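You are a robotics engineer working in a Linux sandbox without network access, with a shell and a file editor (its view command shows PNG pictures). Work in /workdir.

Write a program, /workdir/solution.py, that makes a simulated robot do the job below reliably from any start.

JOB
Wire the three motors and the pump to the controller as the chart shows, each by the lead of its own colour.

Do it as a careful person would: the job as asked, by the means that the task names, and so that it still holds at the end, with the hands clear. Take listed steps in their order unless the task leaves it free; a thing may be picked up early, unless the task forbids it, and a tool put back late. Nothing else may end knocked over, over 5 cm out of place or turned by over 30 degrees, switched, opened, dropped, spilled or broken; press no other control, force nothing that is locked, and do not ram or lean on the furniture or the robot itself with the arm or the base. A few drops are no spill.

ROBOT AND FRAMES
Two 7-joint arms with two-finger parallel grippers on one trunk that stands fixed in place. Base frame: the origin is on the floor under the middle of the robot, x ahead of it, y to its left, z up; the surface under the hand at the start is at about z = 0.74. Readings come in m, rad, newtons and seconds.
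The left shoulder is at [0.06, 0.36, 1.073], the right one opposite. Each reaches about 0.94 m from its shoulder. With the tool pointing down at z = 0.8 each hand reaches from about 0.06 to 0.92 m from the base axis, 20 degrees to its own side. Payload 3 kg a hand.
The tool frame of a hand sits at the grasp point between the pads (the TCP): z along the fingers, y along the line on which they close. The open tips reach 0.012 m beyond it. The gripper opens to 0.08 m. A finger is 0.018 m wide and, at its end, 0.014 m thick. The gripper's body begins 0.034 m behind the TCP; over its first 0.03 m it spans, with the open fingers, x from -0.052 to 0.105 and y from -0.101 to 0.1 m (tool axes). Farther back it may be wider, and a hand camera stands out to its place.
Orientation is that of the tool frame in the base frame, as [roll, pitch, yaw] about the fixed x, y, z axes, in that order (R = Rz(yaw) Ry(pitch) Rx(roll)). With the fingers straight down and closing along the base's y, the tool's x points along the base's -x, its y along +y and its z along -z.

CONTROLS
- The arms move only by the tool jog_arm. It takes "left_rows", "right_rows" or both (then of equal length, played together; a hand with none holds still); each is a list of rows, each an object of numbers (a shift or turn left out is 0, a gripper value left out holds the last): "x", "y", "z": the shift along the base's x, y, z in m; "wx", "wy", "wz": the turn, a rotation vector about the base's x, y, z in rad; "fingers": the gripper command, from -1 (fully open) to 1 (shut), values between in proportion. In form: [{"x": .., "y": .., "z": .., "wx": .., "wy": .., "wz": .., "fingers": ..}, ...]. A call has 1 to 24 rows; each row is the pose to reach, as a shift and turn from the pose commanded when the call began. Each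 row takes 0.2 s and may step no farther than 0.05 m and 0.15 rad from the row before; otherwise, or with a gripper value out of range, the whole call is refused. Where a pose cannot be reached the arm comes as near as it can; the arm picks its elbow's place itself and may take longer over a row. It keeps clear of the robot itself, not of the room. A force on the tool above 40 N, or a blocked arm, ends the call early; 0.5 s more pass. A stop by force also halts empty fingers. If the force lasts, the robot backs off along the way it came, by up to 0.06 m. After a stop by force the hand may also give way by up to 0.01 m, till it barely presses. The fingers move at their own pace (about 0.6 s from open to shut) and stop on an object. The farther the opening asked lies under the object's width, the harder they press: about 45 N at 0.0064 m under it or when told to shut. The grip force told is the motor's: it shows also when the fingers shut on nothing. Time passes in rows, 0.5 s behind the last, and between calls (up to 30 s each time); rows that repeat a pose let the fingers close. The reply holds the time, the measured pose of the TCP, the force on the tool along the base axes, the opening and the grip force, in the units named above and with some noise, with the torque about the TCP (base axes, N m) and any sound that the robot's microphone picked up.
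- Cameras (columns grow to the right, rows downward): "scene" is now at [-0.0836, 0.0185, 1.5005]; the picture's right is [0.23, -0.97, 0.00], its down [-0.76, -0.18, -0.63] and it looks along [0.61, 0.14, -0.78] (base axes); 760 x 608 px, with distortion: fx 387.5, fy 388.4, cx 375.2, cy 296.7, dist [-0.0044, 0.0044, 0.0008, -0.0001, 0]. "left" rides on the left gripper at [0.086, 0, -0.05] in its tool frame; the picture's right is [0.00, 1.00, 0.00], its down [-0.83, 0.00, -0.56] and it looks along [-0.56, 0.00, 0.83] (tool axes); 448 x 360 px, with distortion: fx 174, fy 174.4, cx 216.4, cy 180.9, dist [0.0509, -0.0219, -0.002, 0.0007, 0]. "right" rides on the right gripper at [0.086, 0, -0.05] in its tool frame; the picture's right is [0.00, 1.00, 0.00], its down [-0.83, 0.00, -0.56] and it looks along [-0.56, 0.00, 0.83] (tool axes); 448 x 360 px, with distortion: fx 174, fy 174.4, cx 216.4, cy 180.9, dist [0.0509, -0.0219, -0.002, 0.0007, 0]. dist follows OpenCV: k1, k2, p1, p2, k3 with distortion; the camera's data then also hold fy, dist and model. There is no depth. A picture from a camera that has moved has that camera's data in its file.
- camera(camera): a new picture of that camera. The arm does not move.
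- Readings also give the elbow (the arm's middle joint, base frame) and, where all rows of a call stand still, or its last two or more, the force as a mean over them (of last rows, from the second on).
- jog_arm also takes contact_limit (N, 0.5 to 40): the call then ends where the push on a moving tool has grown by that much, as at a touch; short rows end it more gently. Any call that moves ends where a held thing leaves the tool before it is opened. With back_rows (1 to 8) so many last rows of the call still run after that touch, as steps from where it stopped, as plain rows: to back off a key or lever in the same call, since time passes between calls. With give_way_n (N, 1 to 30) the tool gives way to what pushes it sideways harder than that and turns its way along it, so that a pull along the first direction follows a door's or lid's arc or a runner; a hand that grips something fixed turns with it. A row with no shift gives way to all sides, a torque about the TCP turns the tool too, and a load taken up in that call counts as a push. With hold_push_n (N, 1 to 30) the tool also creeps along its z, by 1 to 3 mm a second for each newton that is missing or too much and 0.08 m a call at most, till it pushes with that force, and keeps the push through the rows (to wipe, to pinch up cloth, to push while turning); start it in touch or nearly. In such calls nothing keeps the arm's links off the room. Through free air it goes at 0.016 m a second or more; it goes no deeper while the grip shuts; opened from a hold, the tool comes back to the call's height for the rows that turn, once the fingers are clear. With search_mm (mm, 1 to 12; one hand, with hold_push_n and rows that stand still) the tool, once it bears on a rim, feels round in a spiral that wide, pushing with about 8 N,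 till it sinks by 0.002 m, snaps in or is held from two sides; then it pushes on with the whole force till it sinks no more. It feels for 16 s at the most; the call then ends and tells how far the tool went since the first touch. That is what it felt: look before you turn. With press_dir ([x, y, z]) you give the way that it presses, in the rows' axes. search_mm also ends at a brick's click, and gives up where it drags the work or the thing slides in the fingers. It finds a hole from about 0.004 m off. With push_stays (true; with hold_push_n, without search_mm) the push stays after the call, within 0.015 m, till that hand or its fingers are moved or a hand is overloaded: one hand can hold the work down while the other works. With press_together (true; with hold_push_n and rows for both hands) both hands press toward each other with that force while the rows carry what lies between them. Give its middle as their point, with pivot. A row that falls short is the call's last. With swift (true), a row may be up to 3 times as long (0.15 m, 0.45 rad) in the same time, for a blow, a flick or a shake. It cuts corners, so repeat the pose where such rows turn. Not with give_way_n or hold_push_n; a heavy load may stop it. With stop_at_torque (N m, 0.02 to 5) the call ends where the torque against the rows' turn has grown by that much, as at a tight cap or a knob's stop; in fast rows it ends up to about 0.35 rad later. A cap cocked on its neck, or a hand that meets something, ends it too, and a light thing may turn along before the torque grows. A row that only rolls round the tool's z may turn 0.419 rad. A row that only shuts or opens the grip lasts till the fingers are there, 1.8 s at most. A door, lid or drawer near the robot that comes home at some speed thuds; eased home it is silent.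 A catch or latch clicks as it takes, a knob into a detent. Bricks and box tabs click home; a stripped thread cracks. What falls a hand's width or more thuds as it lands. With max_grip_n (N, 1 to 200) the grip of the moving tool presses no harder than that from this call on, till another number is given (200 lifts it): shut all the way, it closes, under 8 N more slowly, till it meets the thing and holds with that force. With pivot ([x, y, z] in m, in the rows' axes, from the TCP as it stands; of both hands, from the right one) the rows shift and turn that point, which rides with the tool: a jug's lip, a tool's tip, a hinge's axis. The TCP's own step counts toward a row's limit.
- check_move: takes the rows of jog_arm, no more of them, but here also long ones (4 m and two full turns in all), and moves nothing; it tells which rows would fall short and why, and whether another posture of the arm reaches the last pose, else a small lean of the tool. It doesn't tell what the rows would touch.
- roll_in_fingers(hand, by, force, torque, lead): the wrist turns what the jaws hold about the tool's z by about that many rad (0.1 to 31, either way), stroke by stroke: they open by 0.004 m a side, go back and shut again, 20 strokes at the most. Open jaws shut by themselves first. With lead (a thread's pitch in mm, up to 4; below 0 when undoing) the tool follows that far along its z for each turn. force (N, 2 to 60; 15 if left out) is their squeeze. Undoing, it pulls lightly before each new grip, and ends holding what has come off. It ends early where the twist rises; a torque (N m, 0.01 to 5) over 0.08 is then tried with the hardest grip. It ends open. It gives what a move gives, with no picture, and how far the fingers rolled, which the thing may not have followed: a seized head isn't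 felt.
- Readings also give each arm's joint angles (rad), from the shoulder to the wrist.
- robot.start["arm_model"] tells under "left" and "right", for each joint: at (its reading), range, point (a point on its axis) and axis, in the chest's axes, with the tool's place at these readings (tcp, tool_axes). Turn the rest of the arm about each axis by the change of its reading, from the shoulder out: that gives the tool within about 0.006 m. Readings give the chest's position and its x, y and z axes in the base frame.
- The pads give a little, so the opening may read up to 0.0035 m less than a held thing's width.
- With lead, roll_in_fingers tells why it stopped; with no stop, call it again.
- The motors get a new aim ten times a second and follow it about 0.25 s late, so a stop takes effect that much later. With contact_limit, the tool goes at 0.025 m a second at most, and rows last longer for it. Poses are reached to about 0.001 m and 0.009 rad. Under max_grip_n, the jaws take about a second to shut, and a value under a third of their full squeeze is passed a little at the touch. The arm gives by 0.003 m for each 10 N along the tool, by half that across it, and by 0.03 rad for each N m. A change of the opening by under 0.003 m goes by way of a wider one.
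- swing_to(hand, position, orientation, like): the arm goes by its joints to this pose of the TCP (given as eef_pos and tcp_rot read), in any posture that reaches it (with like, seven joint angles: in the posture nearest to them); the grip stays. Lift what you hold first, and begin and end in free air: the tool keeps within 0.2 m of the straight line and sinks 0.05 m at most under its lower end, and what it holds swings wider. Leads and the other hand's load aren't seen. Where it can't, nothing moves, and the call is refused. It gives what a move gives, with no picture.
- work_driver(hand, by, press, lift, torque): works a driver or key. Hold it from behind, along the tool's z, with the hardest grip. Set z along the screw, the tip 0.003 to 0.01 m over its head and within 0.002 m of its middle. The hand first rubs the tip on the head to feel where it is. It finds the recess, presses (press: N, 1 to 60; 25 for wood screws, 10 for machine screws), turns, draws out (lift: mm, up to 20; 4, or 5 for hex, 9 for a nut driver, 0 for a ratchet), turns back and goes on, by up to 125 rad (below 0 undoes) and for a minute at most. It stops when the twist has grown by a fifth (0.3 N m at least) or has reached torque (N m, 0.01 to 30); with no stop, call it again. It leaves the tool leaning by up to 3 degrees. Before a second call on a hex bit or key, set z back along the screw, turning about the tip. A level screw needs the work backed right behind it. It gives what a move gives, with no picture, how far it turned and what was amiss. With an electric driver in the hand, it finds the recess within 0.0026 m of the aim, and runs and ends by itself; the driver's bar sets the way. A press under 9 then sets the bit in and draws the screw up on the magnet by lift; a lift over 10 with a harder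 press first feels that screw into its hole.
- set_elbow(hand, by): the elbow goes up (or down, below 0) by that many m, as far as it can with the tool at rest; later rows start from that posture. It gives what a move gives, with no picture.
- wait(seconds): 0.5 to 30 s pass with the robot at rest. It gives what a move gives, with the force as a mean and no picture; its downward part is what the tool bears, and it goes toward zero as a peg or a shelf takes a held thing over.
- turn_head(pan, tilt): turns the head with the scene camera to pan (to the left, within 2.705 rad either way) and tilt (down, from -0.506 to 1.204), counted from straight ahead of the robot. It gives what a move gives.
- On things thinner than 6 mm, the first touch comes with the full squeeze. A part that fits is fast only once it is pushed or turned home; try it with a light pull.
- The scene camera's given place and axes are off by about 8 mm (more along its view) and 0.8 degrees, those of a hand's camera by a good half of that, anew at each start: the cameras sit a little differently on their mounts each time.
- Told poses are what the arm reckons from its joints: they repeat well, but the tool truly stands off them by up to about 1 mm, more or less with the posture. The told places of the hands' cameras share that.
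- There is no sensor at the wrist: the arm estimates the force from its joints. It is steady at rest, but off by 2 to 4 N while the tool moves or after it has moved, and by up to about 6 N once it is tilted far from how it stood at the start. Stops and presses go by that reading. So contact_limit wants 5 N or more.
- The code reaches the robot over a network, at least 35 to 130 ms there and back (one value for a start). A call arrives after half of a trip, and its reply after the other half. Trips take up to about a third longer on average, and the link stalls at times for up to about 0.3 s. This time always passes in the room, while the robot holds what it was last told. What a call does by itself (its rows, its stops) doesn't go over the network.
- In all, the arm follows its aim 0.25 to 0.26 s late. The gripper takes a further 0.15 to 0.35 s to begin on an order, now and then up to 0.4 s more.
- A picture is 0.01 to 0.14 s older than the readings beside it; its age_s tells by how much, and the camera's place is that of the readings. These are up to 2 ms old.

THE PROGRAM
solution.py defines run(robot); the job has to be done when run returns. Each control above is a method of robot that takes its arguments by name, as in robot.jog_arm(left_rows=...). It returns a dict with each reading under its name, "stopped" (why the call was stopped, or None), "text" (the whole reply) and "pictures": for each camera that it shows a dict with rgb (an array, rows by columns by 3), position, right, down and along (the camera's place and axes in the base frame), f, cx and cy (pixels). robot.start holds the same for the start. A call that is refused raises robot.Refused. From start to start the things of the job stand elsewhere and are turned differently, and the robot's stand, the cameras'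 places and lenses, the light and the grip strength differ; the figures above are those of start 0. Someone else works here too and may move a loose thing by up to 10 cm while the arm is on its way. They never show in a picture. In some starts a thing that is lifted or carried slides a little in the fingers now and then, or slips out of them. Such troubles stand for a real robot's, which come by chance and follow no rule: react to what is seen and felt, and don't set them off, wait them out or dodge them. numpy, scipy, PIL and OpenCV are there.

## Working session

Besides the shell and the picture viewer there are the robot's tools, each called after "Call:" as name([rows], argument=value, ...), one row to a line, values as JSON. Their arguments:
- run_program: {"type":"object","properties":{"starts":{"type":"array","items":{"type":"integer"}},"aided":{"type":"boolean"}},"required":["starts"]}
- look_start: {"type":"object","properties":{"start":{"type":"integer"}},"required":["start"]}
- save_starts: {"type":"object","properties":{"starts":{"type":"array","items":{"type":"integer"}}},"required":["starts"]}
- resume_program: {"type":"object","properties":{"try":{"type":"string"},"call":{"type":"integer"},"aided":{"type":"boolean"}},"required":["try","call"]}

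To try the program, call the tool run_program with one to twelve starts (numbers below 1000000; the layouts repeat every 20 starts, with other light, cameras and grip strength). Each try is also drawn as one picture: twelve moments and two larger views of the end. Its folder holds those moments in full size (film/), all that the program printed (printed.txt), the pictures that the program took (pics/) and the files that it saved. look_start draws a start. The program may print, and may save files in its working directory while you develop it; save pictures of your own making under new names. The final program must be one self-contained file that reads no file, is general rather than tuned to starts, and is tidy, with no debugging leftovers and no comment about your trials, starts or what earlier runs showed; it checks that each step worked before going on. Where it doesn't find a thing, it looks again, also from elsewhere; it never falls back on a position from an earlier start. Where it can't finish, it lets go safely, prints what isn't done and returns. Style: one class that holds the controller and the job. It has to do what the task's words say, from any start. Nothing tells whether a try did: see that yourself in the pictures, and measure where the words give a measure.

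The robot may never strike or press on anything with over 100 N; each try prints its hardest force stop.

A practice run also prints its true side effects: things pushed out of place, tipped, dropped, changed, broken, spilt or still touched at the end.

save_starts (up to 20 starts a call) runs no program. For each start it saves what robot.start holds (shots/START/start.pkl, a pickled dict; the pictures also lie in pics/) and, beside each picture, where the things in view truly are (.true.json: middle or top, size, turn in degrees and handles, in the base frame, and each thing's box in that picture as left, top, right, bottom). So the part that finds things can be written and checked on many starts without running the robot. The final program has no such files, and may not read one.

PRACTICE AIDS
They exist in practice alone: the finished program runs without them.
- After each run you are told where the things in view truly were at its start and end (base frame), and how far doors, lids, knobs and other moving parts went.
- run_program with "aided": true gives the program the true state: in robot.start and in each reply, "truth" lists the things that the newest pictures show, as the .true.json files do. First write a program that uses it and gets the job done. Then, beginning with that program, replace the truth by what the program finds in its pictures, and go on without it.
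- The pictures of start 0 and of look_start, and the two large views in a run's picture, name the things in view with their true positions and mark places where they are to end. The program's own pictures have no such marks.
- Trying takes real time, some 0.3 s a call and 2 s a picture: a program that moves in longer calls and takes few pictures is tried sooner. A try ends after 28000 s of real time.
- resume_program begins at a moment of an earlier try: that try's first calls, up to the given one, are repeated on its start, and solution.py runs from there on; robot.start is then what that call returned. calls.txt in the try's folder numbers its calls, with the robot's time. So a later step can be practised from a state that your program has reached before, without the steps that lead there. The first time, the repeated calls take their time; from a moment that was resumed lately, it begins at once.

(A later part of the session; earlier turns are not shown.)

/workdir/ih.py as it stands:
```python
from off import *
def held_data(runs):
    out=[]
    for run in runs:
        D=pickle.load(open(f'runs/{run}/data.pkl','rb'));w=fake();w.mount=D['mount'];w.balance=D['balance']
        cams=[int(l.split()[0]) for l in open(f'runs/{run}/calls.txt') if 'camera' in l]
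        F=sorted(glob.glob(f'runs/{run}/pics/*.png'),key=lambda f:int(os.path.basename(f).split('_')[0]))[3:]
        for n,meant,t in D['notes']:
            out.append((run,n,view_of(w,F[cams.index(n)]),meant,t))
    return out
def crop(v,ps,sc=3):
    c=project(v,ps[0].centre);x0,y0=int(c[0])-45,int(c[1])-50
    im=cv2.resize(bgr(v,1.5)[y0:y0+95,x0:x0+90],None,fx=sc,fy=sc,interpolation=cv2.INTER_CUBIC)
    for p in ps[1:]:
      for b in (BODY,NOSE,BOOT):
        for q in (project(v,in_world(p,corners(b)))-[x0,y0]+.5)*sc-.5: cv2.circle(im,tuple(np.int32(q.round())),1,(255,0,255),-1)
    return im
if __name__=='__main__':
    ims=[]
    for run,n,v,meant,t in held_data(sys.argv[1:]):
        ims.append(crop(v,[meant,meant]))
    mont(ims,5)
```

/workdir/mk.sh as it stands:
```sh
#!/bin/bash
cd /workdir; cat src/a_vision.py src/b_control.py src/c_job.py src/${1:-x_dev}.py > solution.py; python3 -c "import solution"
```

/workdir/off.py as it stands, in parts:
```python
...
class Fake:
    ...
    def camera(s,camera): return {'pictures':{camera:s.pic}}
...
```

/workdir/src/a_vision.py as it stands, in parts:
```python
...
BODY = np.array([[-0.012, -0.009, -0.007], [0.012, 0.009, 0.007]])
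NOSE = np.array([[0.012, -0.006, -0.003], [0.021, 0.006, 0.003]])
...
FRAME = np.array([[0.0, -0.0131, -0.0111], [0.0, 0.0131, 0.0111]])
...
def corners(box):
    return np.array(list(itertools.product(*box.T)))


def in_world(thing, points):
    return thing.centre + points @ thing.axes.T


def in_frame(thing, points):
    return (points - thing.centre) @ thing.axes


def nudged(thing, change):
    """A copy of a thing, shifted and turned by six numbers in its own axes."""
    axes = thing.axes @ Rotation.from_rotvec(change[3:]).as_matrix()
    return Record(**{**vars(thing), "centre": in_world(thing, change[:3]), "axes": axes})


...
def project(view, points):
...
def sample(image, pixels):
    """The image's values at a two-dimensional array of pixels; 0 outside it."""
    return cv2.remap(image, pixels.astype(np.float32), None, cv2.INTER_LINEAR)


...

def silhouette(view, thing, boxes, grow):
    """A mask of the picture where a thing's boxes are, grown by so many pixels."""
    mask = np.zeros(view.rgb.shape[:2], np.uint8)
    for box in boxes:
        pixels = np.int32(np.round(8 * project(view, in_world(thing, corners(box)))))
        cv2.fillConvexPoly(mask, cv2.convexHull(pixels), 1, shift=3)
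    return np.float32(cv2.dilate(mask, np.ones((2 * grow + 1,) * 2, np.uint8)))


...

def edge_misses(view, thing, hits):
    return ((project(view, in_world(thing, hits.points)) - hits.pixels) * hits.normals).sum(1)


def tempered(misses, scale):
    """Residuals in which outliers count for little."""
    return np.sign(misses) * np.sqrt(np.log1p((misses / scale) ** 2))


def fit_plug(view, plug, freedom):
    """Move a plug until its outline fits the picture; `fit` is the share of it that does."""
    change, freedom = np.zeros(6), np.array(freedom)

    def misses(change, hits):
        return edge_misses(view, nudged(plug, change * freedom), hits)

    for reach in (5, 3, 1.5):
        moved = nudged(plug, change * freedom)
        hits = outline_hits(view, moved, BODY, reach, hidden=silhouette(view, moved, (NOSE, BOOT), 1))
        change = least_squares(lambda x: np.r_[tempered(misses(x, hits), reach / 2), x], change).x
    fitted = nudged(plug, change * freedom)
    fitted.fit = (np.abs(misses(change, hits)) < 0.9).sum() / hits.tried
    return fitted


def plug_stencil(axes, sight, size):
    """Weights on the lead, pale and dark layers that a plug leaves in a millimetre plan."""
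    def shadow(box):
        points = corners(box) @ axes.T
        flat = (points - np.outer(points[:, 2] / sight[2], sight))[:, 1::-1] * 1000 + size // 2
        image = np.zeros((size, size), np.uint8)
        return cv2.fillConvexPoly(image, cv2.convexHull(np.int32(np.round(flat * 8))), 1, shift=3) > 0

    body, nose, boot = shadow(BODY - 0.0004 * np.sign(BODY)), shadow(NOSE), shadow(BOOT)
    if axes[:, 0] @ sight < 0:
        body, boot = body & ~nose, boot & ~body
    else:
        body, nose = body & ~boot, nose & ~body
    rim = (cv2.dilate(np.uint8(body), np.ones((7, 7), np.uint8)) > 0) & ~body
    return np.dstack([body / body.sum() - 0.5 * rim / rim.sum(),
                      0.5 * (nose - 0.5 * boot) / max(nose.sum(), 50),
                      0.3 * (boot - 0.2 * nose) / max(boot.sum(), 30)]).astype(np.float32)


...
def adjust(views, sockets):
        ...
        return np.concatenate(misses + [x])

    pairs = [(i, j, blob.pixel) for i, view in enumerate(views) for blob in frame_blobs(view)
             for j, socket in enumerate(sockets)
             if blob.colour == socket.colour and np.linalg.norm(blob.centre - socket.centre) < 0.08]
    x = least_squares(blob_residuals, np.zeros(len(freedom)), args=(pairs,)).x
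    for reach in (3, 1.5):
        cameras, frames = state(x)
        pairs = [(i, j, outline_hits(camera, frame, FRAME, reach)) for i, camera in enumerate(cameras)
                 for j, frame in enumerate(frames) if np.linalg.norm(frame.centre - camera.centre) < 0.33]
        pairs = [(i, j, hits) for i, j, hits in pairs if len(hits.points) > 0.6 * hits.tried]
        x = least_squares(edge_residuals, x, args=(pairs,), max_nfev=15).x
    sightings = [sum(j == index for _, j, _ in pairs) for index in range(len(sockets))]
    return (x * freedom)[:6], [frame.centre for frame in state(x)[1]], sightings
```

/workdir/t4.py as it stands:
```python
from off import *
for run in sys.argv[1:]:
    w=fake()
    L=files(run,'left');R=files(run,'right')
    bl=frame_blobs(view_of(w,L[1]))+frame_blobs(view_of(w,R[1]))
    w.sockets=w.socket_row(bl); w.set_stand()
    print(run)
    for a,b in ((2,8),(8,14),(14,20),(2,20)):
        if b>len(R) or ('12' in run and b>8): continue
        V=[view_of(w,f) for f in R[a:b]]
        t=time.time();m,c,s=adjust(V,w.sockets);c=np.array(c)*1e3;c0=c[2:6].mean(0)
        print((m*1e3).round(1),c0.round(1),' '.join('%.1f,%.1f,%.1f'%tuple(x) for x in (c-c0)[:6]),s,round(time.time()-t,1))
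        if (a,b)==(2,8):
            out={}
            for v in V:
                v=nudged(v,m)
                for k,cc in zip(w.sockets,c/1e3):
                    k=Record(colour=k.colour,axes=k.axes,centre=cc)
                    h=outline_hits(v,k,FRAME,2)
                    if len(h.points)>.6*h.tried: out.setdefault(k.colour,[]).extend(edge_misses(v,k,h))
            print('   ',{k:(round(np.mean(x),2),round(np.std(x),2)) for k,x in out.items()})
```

Call:
run_program(starts=[12,26], aided=true)

```text
start 12: the program ran to its end; ended at 330 s after 203 calls; force stops 0; side effects: none; picture: runs/011_start12/film.png
truly, at the start (base frame, m): red lead middle [0.317, 0.286, 0.742]; red plug middle [0.369, 0.153, 0.747], turned -150.0 degrees; red plug middle [0.407, 0.175, 0.747], turned -150.0 degrees; blue lead middle [0.412, -0.198, 0.742]; blue plug middle [0.459, -0.063, 0.747], turned -28.0 degrees; blue plug middle [0.498, -0.084, 0.747], turned -28.0 degrees; yellow lead middle [0.445, 0.206, 0.742]; yellow plug middle [0.438, 0.063, 0.747], turned -174.0 degrees; yellow plug middle [0.482, 0.068, 0.747], turned -174.0 degrees; green lead middle [0.384, -0.124, 0.743]; green plug middle [0.416, -0.002, 0.747], turned 3.0 degrees; green plug middle [0.46, 0.001, 0.747], turned 3.0 degrees; wiring chart middle [0.9, -0.055, 0.873], turned -74.0 degrees
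truly, at the end (base frame, m): red lead middle [0.489, 0.103, 0.751]; red plug middle [0.336, 0.111, 0.747], turned -100.0 degrees; blue lead middle [0.412, -0.198, 0.742]; blue plug middle [0.459, -0.063, 0.747], turned -28.0 degrees; blue plug middle [0.498, -0.084, 0.747], turned -28.0 degrees; yellow lead middle [0.443, 0.205, 0.742]; yellow plug middle [0.438, 0.064, 0.747], turned -175.0 degrees; yellow plug middle [0.479, 0.065, 0.747], turned -176.0 degrees; green lead middle [0.384, -0.124, 0.743]; green plug middle [0.416, -0.001, 0.747], turned 4.0 degrees; green plug middle [0.46, 0.001, 0.747], turned 3.0 degrees

start 26: the program crashed; ended at 65 s after 43 calls; force stops 0; side effects: none; picture: runs/011_start26/film.png
truly, at the start (base frame, m): red lead middle [0.547, 0.169, 0.742]; red plug middle [0.547, 0.026, 0.747], turned -171.0 degrees; red plug middle [0.591, 0.033, 0.747], turned -171.0 degrees; blue lead middle [0.733, -0.224, 0.742]; blue plug middle [0.679, -0.092, 0.747], turned 13.0 degrees; blue plug middle [0.722, -0.081, 0.747], turned 13.0 degrees; yellow lead middle [0.737, 0.311, 0.742]; yellow plug middle [0.69, 0.176, 0.747], turned 170.0 degrees; yellow plug middle [0.733, 0.168, 0.747], turned 170.0 degrees; green lead middle [0.579, -0.172, 0.742]; green plug middle [0.59, -0.029, 0.747], turned -13.0 degrees; green plug middle [0.633, -0.039, 0.747], turned -13.0 degrees
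truly, at the end (base frame, m): red lead middle [0.547, 0.169, 0.742]; red plug middle [0.547, 0.026, 0.747], turned -171.0 degrees; red plug middle [0.591, 0.033, 0.747], turned -171.0 degrees; blue lead middle [0.733, -0.224, 0.742]; blue plug middle [0.679, -0.092, 0.747], turned 13.0 degrees; blue plug middle [0.722, -0.081, 0.747], turned 13.0 degrees; yellow lead middle [0.737, 0.311, 0.742]; yellow plug middle [0.69, 0.176, 0.747], turned 170.0 degrees; yellow plug middle [0.733, 0.168, 0.747], turned 170.0 degrees; green lead middle [0.579, -0.172, 0.742]; green plug middle [0.59, -0.029, 0.747], turned -13.0 degrees; green plug middle [0.633, -0.039, 0.747], turned -13.0 degrees; wiring chart middle [1.03, -0.106, 0.873], turned -85.0 degrees
59 #40 stand [0.78  0.012 0.74 ] -0.25 [array([ 0.9, -2.3,  5.1,  4.4, -3.6, -1.7]), array([ 3.2, -1.8, -1. , -5.6,  5.7,  8.8])]
65 #43 survey g(188,-39)78/1.54 g(145,-49)76/1.50 r(187,23)-84/1.48 r(230,16)-84/1.47 b(99,-101)104/1.47 b(56,-91)104/1.44 y(46,157)-100/1.26 y(89,165)-100/1.25 of 8
Traceback (most recent call last):
  File "solution.py", line 970, in run
    g=w.pick(plug,lambda:w.best_grasp(plug,grips,w.obstacles(plug),sock));h=g.hand
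  File "solution.py", line 939, in pick
    g=super().pick(plug,plan2);s.log(' pick',s.ps(plug),len(last),last[-1],'OK %.1f'%(s.opening(g.hand)*1e3) if g else 'FAILED');return g
  File "solution.py", line 762, in pick
    hand, hover = grasp.hand, shifted(grasp.pose, 0.04 * UP)
                  ^^^^^^^^^^
AttributeError: 'NoneType' object has no attribute 'hand'
```

```bash
cd /workdir; sed 's/np.float64//g; s/  *$//' runs/011_start{12,26}/printed.txt | cut -c1-420
```

```text
51 #36 stand [0.58  0.011 0.74 ] -0.19 [array([-0. , -0.2, -5.2, -2. ,  0. ,  3.8]), array([  2.6,  -3.7,  -4.2, -11.6,  -3.2, -11.8])]
56 #40 survey g(161,-12)94/1.55 g(118,-9)92/1.52 b(119,-73)60/1.45 y(140,53)-84/1.41 r(171,164)-60/1.38 r(209,142)-62/1.36 b(80,-94)58/1.36 y(97,58)-82/1.35 of 8
75 #50  pick r(173,165)-62/1.43 2 l t180 s0.17 ti-0.30 al-4 fl5 op28 c3.5 0.0s OK 17.1
hang [('(126,-47)', 0.805, -59.0, 4, (0.043)), ('(173,54)', 1.288, 120.0, 91, (0.015))] 0.496
91 #56    ~ None ["left hand out of reach, approached as far as the arm can: row 3 (row 3: the arm would meet the robot's body; short by 0.019 m and 0.0 rad)"]
93 #58    ~ None ["left hand out of reach, approached as far as the arm can: row 1 (row 1: the arm would meet the robot's body; short by 0.01 m and 0.0 rad)"]
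94 #59    ~ None ["left hand out of reach, approached as far as the arm can: row 1 (row 1: the arm would meet the robot's body; short by 0.01 m and 0.0 rad)"]
laid [('(175,66)', 0.748, -60.0, 87, (0.016)), ('(363,377)', 1.05, 120.0, 91, (0.015))] 0.473
wait [('(168,70)', 0.747, -83.0, 90, (0.014)), ('(78,291)', 0.815, 0.0, 93, (0.017))] 0.248
hang [('(133,-2)', 0.802, -72.0, 1, (0.043)), ('(172,54)', 1.288, 120.0, 93, (0.016))] 0.491
123 #73    ~ None ["left hand out of reach, approached as far as the arm can: row 2 (row 2: the arm would meet the robot's body; short by 0.007 m and 0.0 rad)"]
126 #75    ~ None ["left hand out of reach, approached as far as the arm can: row 1 (row 1: the arm would meet the robot's body; short by 0.01 m and 0.0 rad)"]
126 #76    ~ None ["left hand out of reach, approached as far as the arm can: row 1 (row 1: the arm would meet the robot's body; short by 0.01 m and 0.0 rad)"]
laid [('(151,24)', 0.747, -56.0, 90, (0.014)), ('(343,344)', 1.019, 120.0, 100, (0.021))] 0.462
wait [('(153,21)', 0.747, -72.0, 90, (0.014)), ('(77,290)', 0.815, 0.0, 100, (0.021))] 0.288
hang [('(153,6)', 0.794, -88.0, 3, (0.043)), ('(172,56)', 1.288, 103.0, 104, (0.024))] 0.497
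laid [('(156,28)', 0.747, -84.0, 90, (0.014)), ('(278,511)', 0.828, 103.0, 104, (0.024))] 0.505
wait [('(155,27)', 0.747, -69.0, 90, (0.014)), ('(77,290)', 0.814, 0.0, 100, (0.021))] 0.283
hang [('(202,4)', 0.79, 230.0, 1, (0.043)), ('(168,56)', 1.285, 63.0, 105, (0.024))] 0.499
179 #102    ~ None ['left hand out of reach, approached as far as the arm can: row 2 (row 2: joint 2, 4 at its end (1 is at the shoulder); short by 0.014 m and 0.0 rad)']
181 #104    ~ None ['left hand out of reach, approached as far as the arm can: row 1 (row 1: joint 2, 4 at its end (1 is at the shoulder); short by 0.01 m and 0.0 rad)']
182 #105    ~ None ['left hand out of reach, approached as far as the arm can: row 1 (row 1: joint 2, 4 at its end (1 is at the shoulder); short by 0.01 m and 0.0 rad)']
laid [('(233,57)', 0.749, 247.0, 90, (0.018)), ('(341,351)', 1.06, 63.0, 108, (0.027))] 0.442
wait [('(233,60)', 0.747, 50.0, 90, (0.014)), ('(75,290)', 0.811, 0.0, 116, (0.032))] 0.287
hang [('(207,50)', 0.786, 167.0, 3, (0.043)), ('(164,50)', 1.284, 0.0, 116, (0.031))] 0.5
201 #117    ~ None ['left hand out of reach, approached as far as the arm can: row 22 (row 22: joint 2, 4 at its end (1 is at the shoulder); short by 0.014 m and 0.0 rad)']
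209 #118    ~ None ['left hand out of reach, approached as far as the arm can: row 1 (row 1: joint 2, 4 at its end (1 is at the shoulder); short by 0.017 m and 0.0 rad)']
211 #120    ~ None ['left hand out of reach, approached as far as the arm can: row 1 (row 1: joint 2, 4 at its end (1 is at the shoulder); short by 0.009 m and 0.0 rad)']
211 #121    ~ None ['left hand out of reach, approached as far as the arm can: row 1 (row 1: joint 2, 4 at its end (1 is at the shoulder); short by 0.009 m and 0.0 rad)']
laid [('(235,100)', 0.75, 214.0, 85, (0.022)), ('(323,323)', 1.08, 0.0, 115, (0.031))] 0.408
wait [('(229,100)', 0.747, 35.0, 90, (0.014)), ('(75,290)', 0.811, 0.0, 116, (0.031))] 0.253
{'name': 'red plug', 'centre': [0.351, 0.111, 0.747], 'size': [0.018, 0.014, 0.042], 'yaw': -55.0, 'tilt': 90, 'foot_top_z': [0.74, 0.754]}
228 #131    ~ stopped in row 9 (left hand): the force on the tool changed by as much as was asked; the commanded pose now li []
230 #132    ~ stopped in row 9 (left hand): the held thing left the tool; the commanded pose is now the measured one []
234 #132   push FAILED [-5.1  2.   3.3]
246 #139 survey g(162,-12)92/1.56 g(118,-9)92/1.53 b(119,-73)58/1.46 r(227,100)-148/1.42 y(140,54)-86/1.42 b(80,-94)62/1.37 y(97,58)-82/1.33 of 7
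260 #148  pick r(228,100)-146/1.37 2 l t0 s0.00 ti0.00 al-1 fl2 op34 c0.0 0.0s OK 17.5
0.430:2.6 0.433:2.3 0.436:-0.3 0.439:1.1 0.442:3.3 0.445:2.9 0.448:1.8 0.451:1.0 0.454:0.5 0.457:-0.1 0.460:0.3 0.463:0.8 0.466:-0.2 0.469:1.6 0.472:0.8 0.475:0.5 0.478:0.7 0.481:0.5 0.484:-0.2 0.487:0.9 0.490:1.2 0.493:1.5 0.496:2.1 0.499:3.3 0.502:1.2 0.505:0.7 0.508:1.3 0.511:1.8 0.514:1.2 0.517:0.4 0.520:0.9 0.523:1.0 0.526:1.5 0.529:1.1 0.532:1.9 0.535:2.4 0.538:2.2 0.541:2.4 0.544:2.0 0.547:1.5 0.550:1.5 0.553:
319 #195  lay (227,101)
324 #199    ~ stopped in row 1 (left hand): the force on the tool changed by as much as was asked; the commanded pose now li []

59 #40 stand [0.78  0.012 0.74 ] -0.25 [array([ 0.9, -2.3,  5.1,  4.4, -3.6, -1.7]), array([ 3.2, -1.8, -1. , -5.6,  5.7,  8.8])]
65 #43 survey g(188,-39)78/1.54 g(145,-49)76/1.50 r(187,23)-84/1.48 r(230,16)-84/1.47 b(99,-101)104/1.47 b(56,-91)104/1.44 y(46,157)-100/1.26 y(89,165)-100/1.25 of 8
Traceback (most recent call last):
  File "solution.py", line 970, in run
    g=w.pick(plug,lambda:w.best_grasp(plug,grips,w.obstacles(plug),sock));h=g.hand
  File "solution.py", line 939, in pick
    g=super().pick(plug,plan2);s.log(' pick',s.ps(plug),len(last),last[-1],'OK %.1f'%(s.opening(g.hand)*1e3) if g else 'FAILED');return g
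  File "solution.py", line 762, in pick
    hand, hover = grasp.hand, shifted(grasp.pose, 0.04 * UP)
                  ^^^^^^^^^^
AttributeError: 'NoneType' object has no attribute 'hand'
```

```bash
cd /workdir && python3 - <<'EOF'
s=open('src/a_vision.py').read()
old=s[s.index("def silhouette"):s.index("def edge_misses")]
new='''def silhouette(view, thing, shape, grow):
    """A mask of the picture where a convex part of a thing is, grown by so many pixels."""
    pixels = np.int32(np.round(8 * project(view, in_world(thing, shape))))
    mask = cv2.fillConvexPoly(np.zeros(view.rgb.shape[:2], np.uint8), cv2.convexHull(pixels), 1, shift=3)
    return np.float32(cv2.dilate(mask, np.ones((2 * grow + 1,) * 2, np.uint8)))


def outline(view, thing, shape):
    """Evenly spaced points on a convex part's outline, and its normals there in the picture."""
    pixels = project(view, in_world(thing, shape))
    hull = cv2.convexHull(np.float32(pixels), returnPoints=False).ravel()
    hull = np.r_[hull, hull[0]]
    edges = np.diff(pixels[hull], axis=0)
    lengths = np.linalg.norm(edges, axis=1) + 1e-9
    marks = np.r_[0, np.cumsum(lengths)]
    stops = np.linspace(0, marks[-1], int(np.clip(marks[-1] / 2, 8, 80)) + 2)[1:-1]
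    points = np.transpose([np.interp(stops, marks, column) for column in shape[hull].T])
    normals = edges[:, ::-1] * [1, -1] / lengths[:, None]
    return points, normals[np.searchsorted(marks, stops) - 1]


def outline_hits(view, thing, shape, layer, reach, hidden=None):
    """Where a layer of the picture has the edge that belongs to each point of an outline."""
    points, normals = outline(view, thing, shape)
    start = project(view, in_world(thing, points))
    shown = np.ones(len(start), bool) if hidden is None else sample(hidden, start[None])[0] < 0.5

    def across(image, steps):
        return sample(image, start[:, None] + steps[..., None] * normals[:, None])

    steps = np.arange(-reach, reach + 1.5, 0.25)
    inside = across(view.layers[layer], steps[None]) > 0.5
    gaps = np.where(inside[:, :-1] & ~inside[:, 1:], np.abs(steps[:-1] - 0.5), np.inf)
    offsets = steps[gaps.argmin(1)] - 0.25
    for _ in range(3):
        window = offsets[:, None] + np.linspace(-2, 2, 17)
        profile = across(view.rgb, window)
        outer = profile[:, -3:].mean(1, keepdims=True)
        contrast = profile[:, :3].mean(1, keepdims=True) - outer
        filled = ((profile - outer) * contrast).sum(2) / ((contrast ** 2).sum(2) + 1e-6)
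        offsets = offsets + 4.25 * (np.clip(filled, 0, 1).mean(1) - 0.5)
    hits = start + offsets[:, None] * normals
    found = shown & np.isfinite(gaps.min(1)) & (np.abs(offsets) < reach)
    found &= across(view.layers["seen"], window).min(1) > 0.99
    return Record(points=points[found], normals=normals[found], pixels=hits[found], tried=shown.sum())


'''
s=s.replace(old,new)
s=s.replace("outline_hits(camera, frame, FRAME, reach)) for i, camera in enumerate(cameras)\n                 for j,","outline_hits(camera, frame, corners(FRAME), frame.colour, reach))\n                 for i, camera in enumerate(cameras) for j,")
s=s.replace("for j, frame in enumerate(frames) if np.linalg.norm(frame.centre - camera.centre) < 0.33]","for j, frame in enumerate(frames)\n                 if np.linalg.norm(frame.centre - camera.centre) < 0.33]")
old=s[s.index("def fit_plug"):s.index("def plug_stencil")]
new='''def plug_shapes():
    """The plug's rounded body, its nose and its tapering boot as sets of points."""
    rounding = np.array([way for way in itertools.product((-1, 0, 1), repeat=3) if any(way)])
    rounding = 0.0012 * rounding / np.linalg.norm(rounding, axis=1, keepdims=True)
    body = (corners(BODY - 0.0012 * np.sign(BODY))[:, None] + rounding).reshape(-1, 3)
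    boot = [[x, radius * np.cos(angle), radius * np.sin(angle)]
            for x, radius in ((-0.012, 0.0038), (-0.021, 0.0026)) for angle in np.radians(range(0, 360, 30))]
    return body, corners(NOSE), np.array(boot)


def fit_plug(view, plug, freedom):
    """Move a plug until its outlines fit the picture; `fit` is the share of them that does."""
    change, freedom = np.zeros(6), np.array(freedom)
    body, nose, boot = plug_shapes()
    parts = [(boot, "dark"), (body, plug.colour), (nose, "pale")]
    if in_frame(plug, view.centre)[0] > 0:
        parts.reverse()

    def misses(change, all_hits):
        moved = nudged(plug, change * freedom)
        return np.concatenate([edge_misses(view, moved, hits) for hits in all_hits])

    for reach in (5, 3, 1.5):
        moved = nudged(plug, change * freedom)
        all_hits, nearer = [], np.zeros_like(view.layers["seen"])
        for shape, layer in parts:
            all_hits.append(outline_hits(view, moved, shape, layer, reach, hidden=nearer))
            nearer += silhouette(view, moved, shape, 1)
        change = least_squares(lambda x: np.r_[tempered(misses(x, all_hits), reach / 2), x], change).x
    fitted = nudged(plug, change * freedom)
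    fitted.fit = (np.abs(misses(change, all_hits)) < 0.8).sum() / sum(hits.tried for hits in all_hits)
    return fitted


'''
s=s.replace(old,new)
open('src/a_vision.py','w').write(s)
EOF
python3 t4.py 2>/dev/null; sed -i 's/h=outline_hits(v,k,FRAME,2)/h=outline_hits(v,k,corners(FRAME),k.colour,2)/; s/((2,8),(8,14),(14,20),(2,20))/((2,8),(8,14))/' t4.py; python3 t4.py 008_start{6,7} | grep -v float
cat > t6.py <<'EOF'
from ih import *
ims=[];rng=np.random.default_rng(0)
FR=[.006,.003,.006,.01,.3,.02]
for run,n,v,meant,t in held_data(sys.argv[1:]):
    t0=time.time();f=fit_plug(v,meant,FR);t0=time.time()-t0
    d=lambda f:'%s %.0f %.2f'%((in_frame(meant,f.centre)*1e3).round(1),np.degrees(Rotation.from_matrix(meant.axes.T@f.axes).as_rotvec()[1]),f.fit)
    o=[d(fit_plug(v,fit_plug(v,nudged(meant,np.array(c)),FR),FR)) for c in ([0,0,0,0,.2,0],[0,0,0,0,-.2,0],[.003,0,-.002,0,0,0])]
    print(n,d(f),'true',(in_frame(meant,np.array(t['centre']))*1e3).round(1),t['tilt']-90,'|',' | '.join(o),round(t0,2))
EOF
python3 t6.py 010_start0 010_start6
```

```text
008_start6
[ 3.9 -1.8 -6.8  3.9 -8.4 -7.3] [781.   11.5 785.1] 0.0,-290.0,0.1 0.4,-179.9,-0.1 0.3,-53.8,0.0 0.3,-18.0,-0.1 -0.2,18.0,0.1 -0.3,53.8,0.1 [2, 5, 6, 6, 4, 4, 2, 0] 1.3
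[ 3.8 -3.1 -6.3 -0.4 -7.6 -6.7] [781.   11.5 784.5] -0.1,-289.9,0.0 0.1,-180.1,-0.1 0.2,-54.0,-0.1 0.1,-18.0,-0.0 -0.2,18.0,0.1 -0.2,54.0,0.0 [2, 4, 6, 6, 6, 4, 3, 0] 1.3
008_start7
[ -1.7   1.8   2.6 -11.6  -2.5  -5. ] [678.3  60.  785.4] -0.3,-289.7,0.5 0.7,-179.4,-0.3 0.3,-53.8,-0.1 0.2,-18.0,-0.1 -0.3,18.0,0.1 -0.1,53.9,0.1 [2, 5, 6, 6, 4, 4, 2, 0] 1.1
[ -1.8   1.7   2.6 -13.3  -1.1  -4.9] [678.4  60.3 785.7] 0.0,-289.6,0.0 1.3,-179.8,-0.5 0.4,-53.8,-0.2 0.1,-17.9,-0.0 -0.2,17.9,0.1 -0.3,53.8,0.1 [2, 4, 5, 6, 6, 4, 3, 0] 1.3
42 [ 2.4 -0.3 -0.4] -1 0.71 true [ 0.2 -0.3  1.4] 0 | [ 2.5 -0.3 -0.4] -1 0.71 | [ 2.4 -0.3 -0.4] -1 0.70 | [ 2.4 -0.3 -0.4] -1 0.71 0.03
57 [ 1.9 -0.3 -0.3] 0 0.61 true [0.  0.1 1.7] 0 | [ 2.  -0.3 -0.4] 0 0.60 | [ 2.  -0.3 -0.4] 0 0.60 | [ 2.  -0.3 -0.4] 0 0.60 0.03
84 [ 1.5 -0.1 -0.3] 1 0.72 true [0.7 0.3 1.5] 1 | [ 1.6 -0.1 -0.3] 1 0.68 | [ 1.6 -0.1 -0.4] 1 0.67 | [ 1.6 -0.1 -0.3] 1 0.69 0.03
153 [ 0.7 -1.1 -3.1] 14 0.56 true [ 0.  -1.1  0.6] 0 | [ 0.2 -1.3 -4.9] 27 0.56 | [ 1.2 -1.1 -2.8] 12 0.64 | [ 1.2 -1.2 -2.8] 12 0.64 0.04
174 [-0.4  0.5 -0.4] -3 0.76 true [-0.6  0.1  0.9] 3 | [-0.4  0.5 -0.5] -3 0.76 | [-0.4  0.5 -0.4] -3 0.76 | [-0.4  0.5 -0.4] -3 0.76 0.04
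225 [-2.2  1.5 -2.8] 9 0.94 true [0.7 0.2 0.9] -3 | [-2.4  1.5 -3. ] 9 0.96 | [-2.1  1.5 -2.7] 8 0.90 | [-2.2  1.5 -2.8] 8 0.90 0.04
41 [-1.1  1.1  0.2] 0 0.66 true [-1.3 -0.4  1.6] 0 | [-1.2  1.1  0.3] 1 0.69 | [-1.3  1.1  0.3] 1 0.65 | [-1.3  1.1  0.3] 1 0.65 0.04
56 [-4.   0.9  0.5] 0 0.76 true [-3.8 -1.3  0.6] 0 | [-4.   0.9  0.5] 0 0.76 | [-3.9  0.9  0.5] 0 0.76 | [-3.9  0.9  0.5] 0 0.76 0.03
72 [ 2.6  1.7 -2.4] -1 0.81 true [-0.7 -0.4  1.3] 1 | [ 2.7  1.7 -2.5] -2 0.79 | [ 2.6  1.7 -2.4] -1 0.80 | [ 2.7  1.7 -2.4] -1 0.80 0.04
89 [ 1.7  1.8 -0.8] -0 0.73 true [-1.   0.6  1.6] 0 | [ 1.9  1.8 -0.8] -0 0.75 | [ 1.9  1.8 -0.8] -0 0.77 | [ 1.9  1.8 -0.8] -0 0.77 0.03
148 [-0.3 -0.4 -2.1] 7 0.86 true [-0.4 -0.3  1.2] -4 | [-0.3 -0.4 -2.1] 7 0.88 | [-0.3 -0.5 -2.1] 7 0.88 | [-0.3 -0.4 -2.1] 7 0.88 0.03
229 [-0.6 -1.4 -0.8] 7 0.30 true [ 1.4 -0.7  2. ] -3 | [-0.5 -3.6 -0.7] 7 0.88 | [-0.5 -3.6 -0.7] 7 0.89 | [ 3.  0. -2.] 0 0.00 0.03
270 [ 2.1  1.6 -3.1] 18 0.68 true [-0.7 -0.1  1.5] -2 | [ 1.3  1.7 -3. ] 18 0.64 | [ 2.2  1.6 -1.2] 9 0.70 | [ 1.5  1.6 -3.1] 19 0.65 0.09
```

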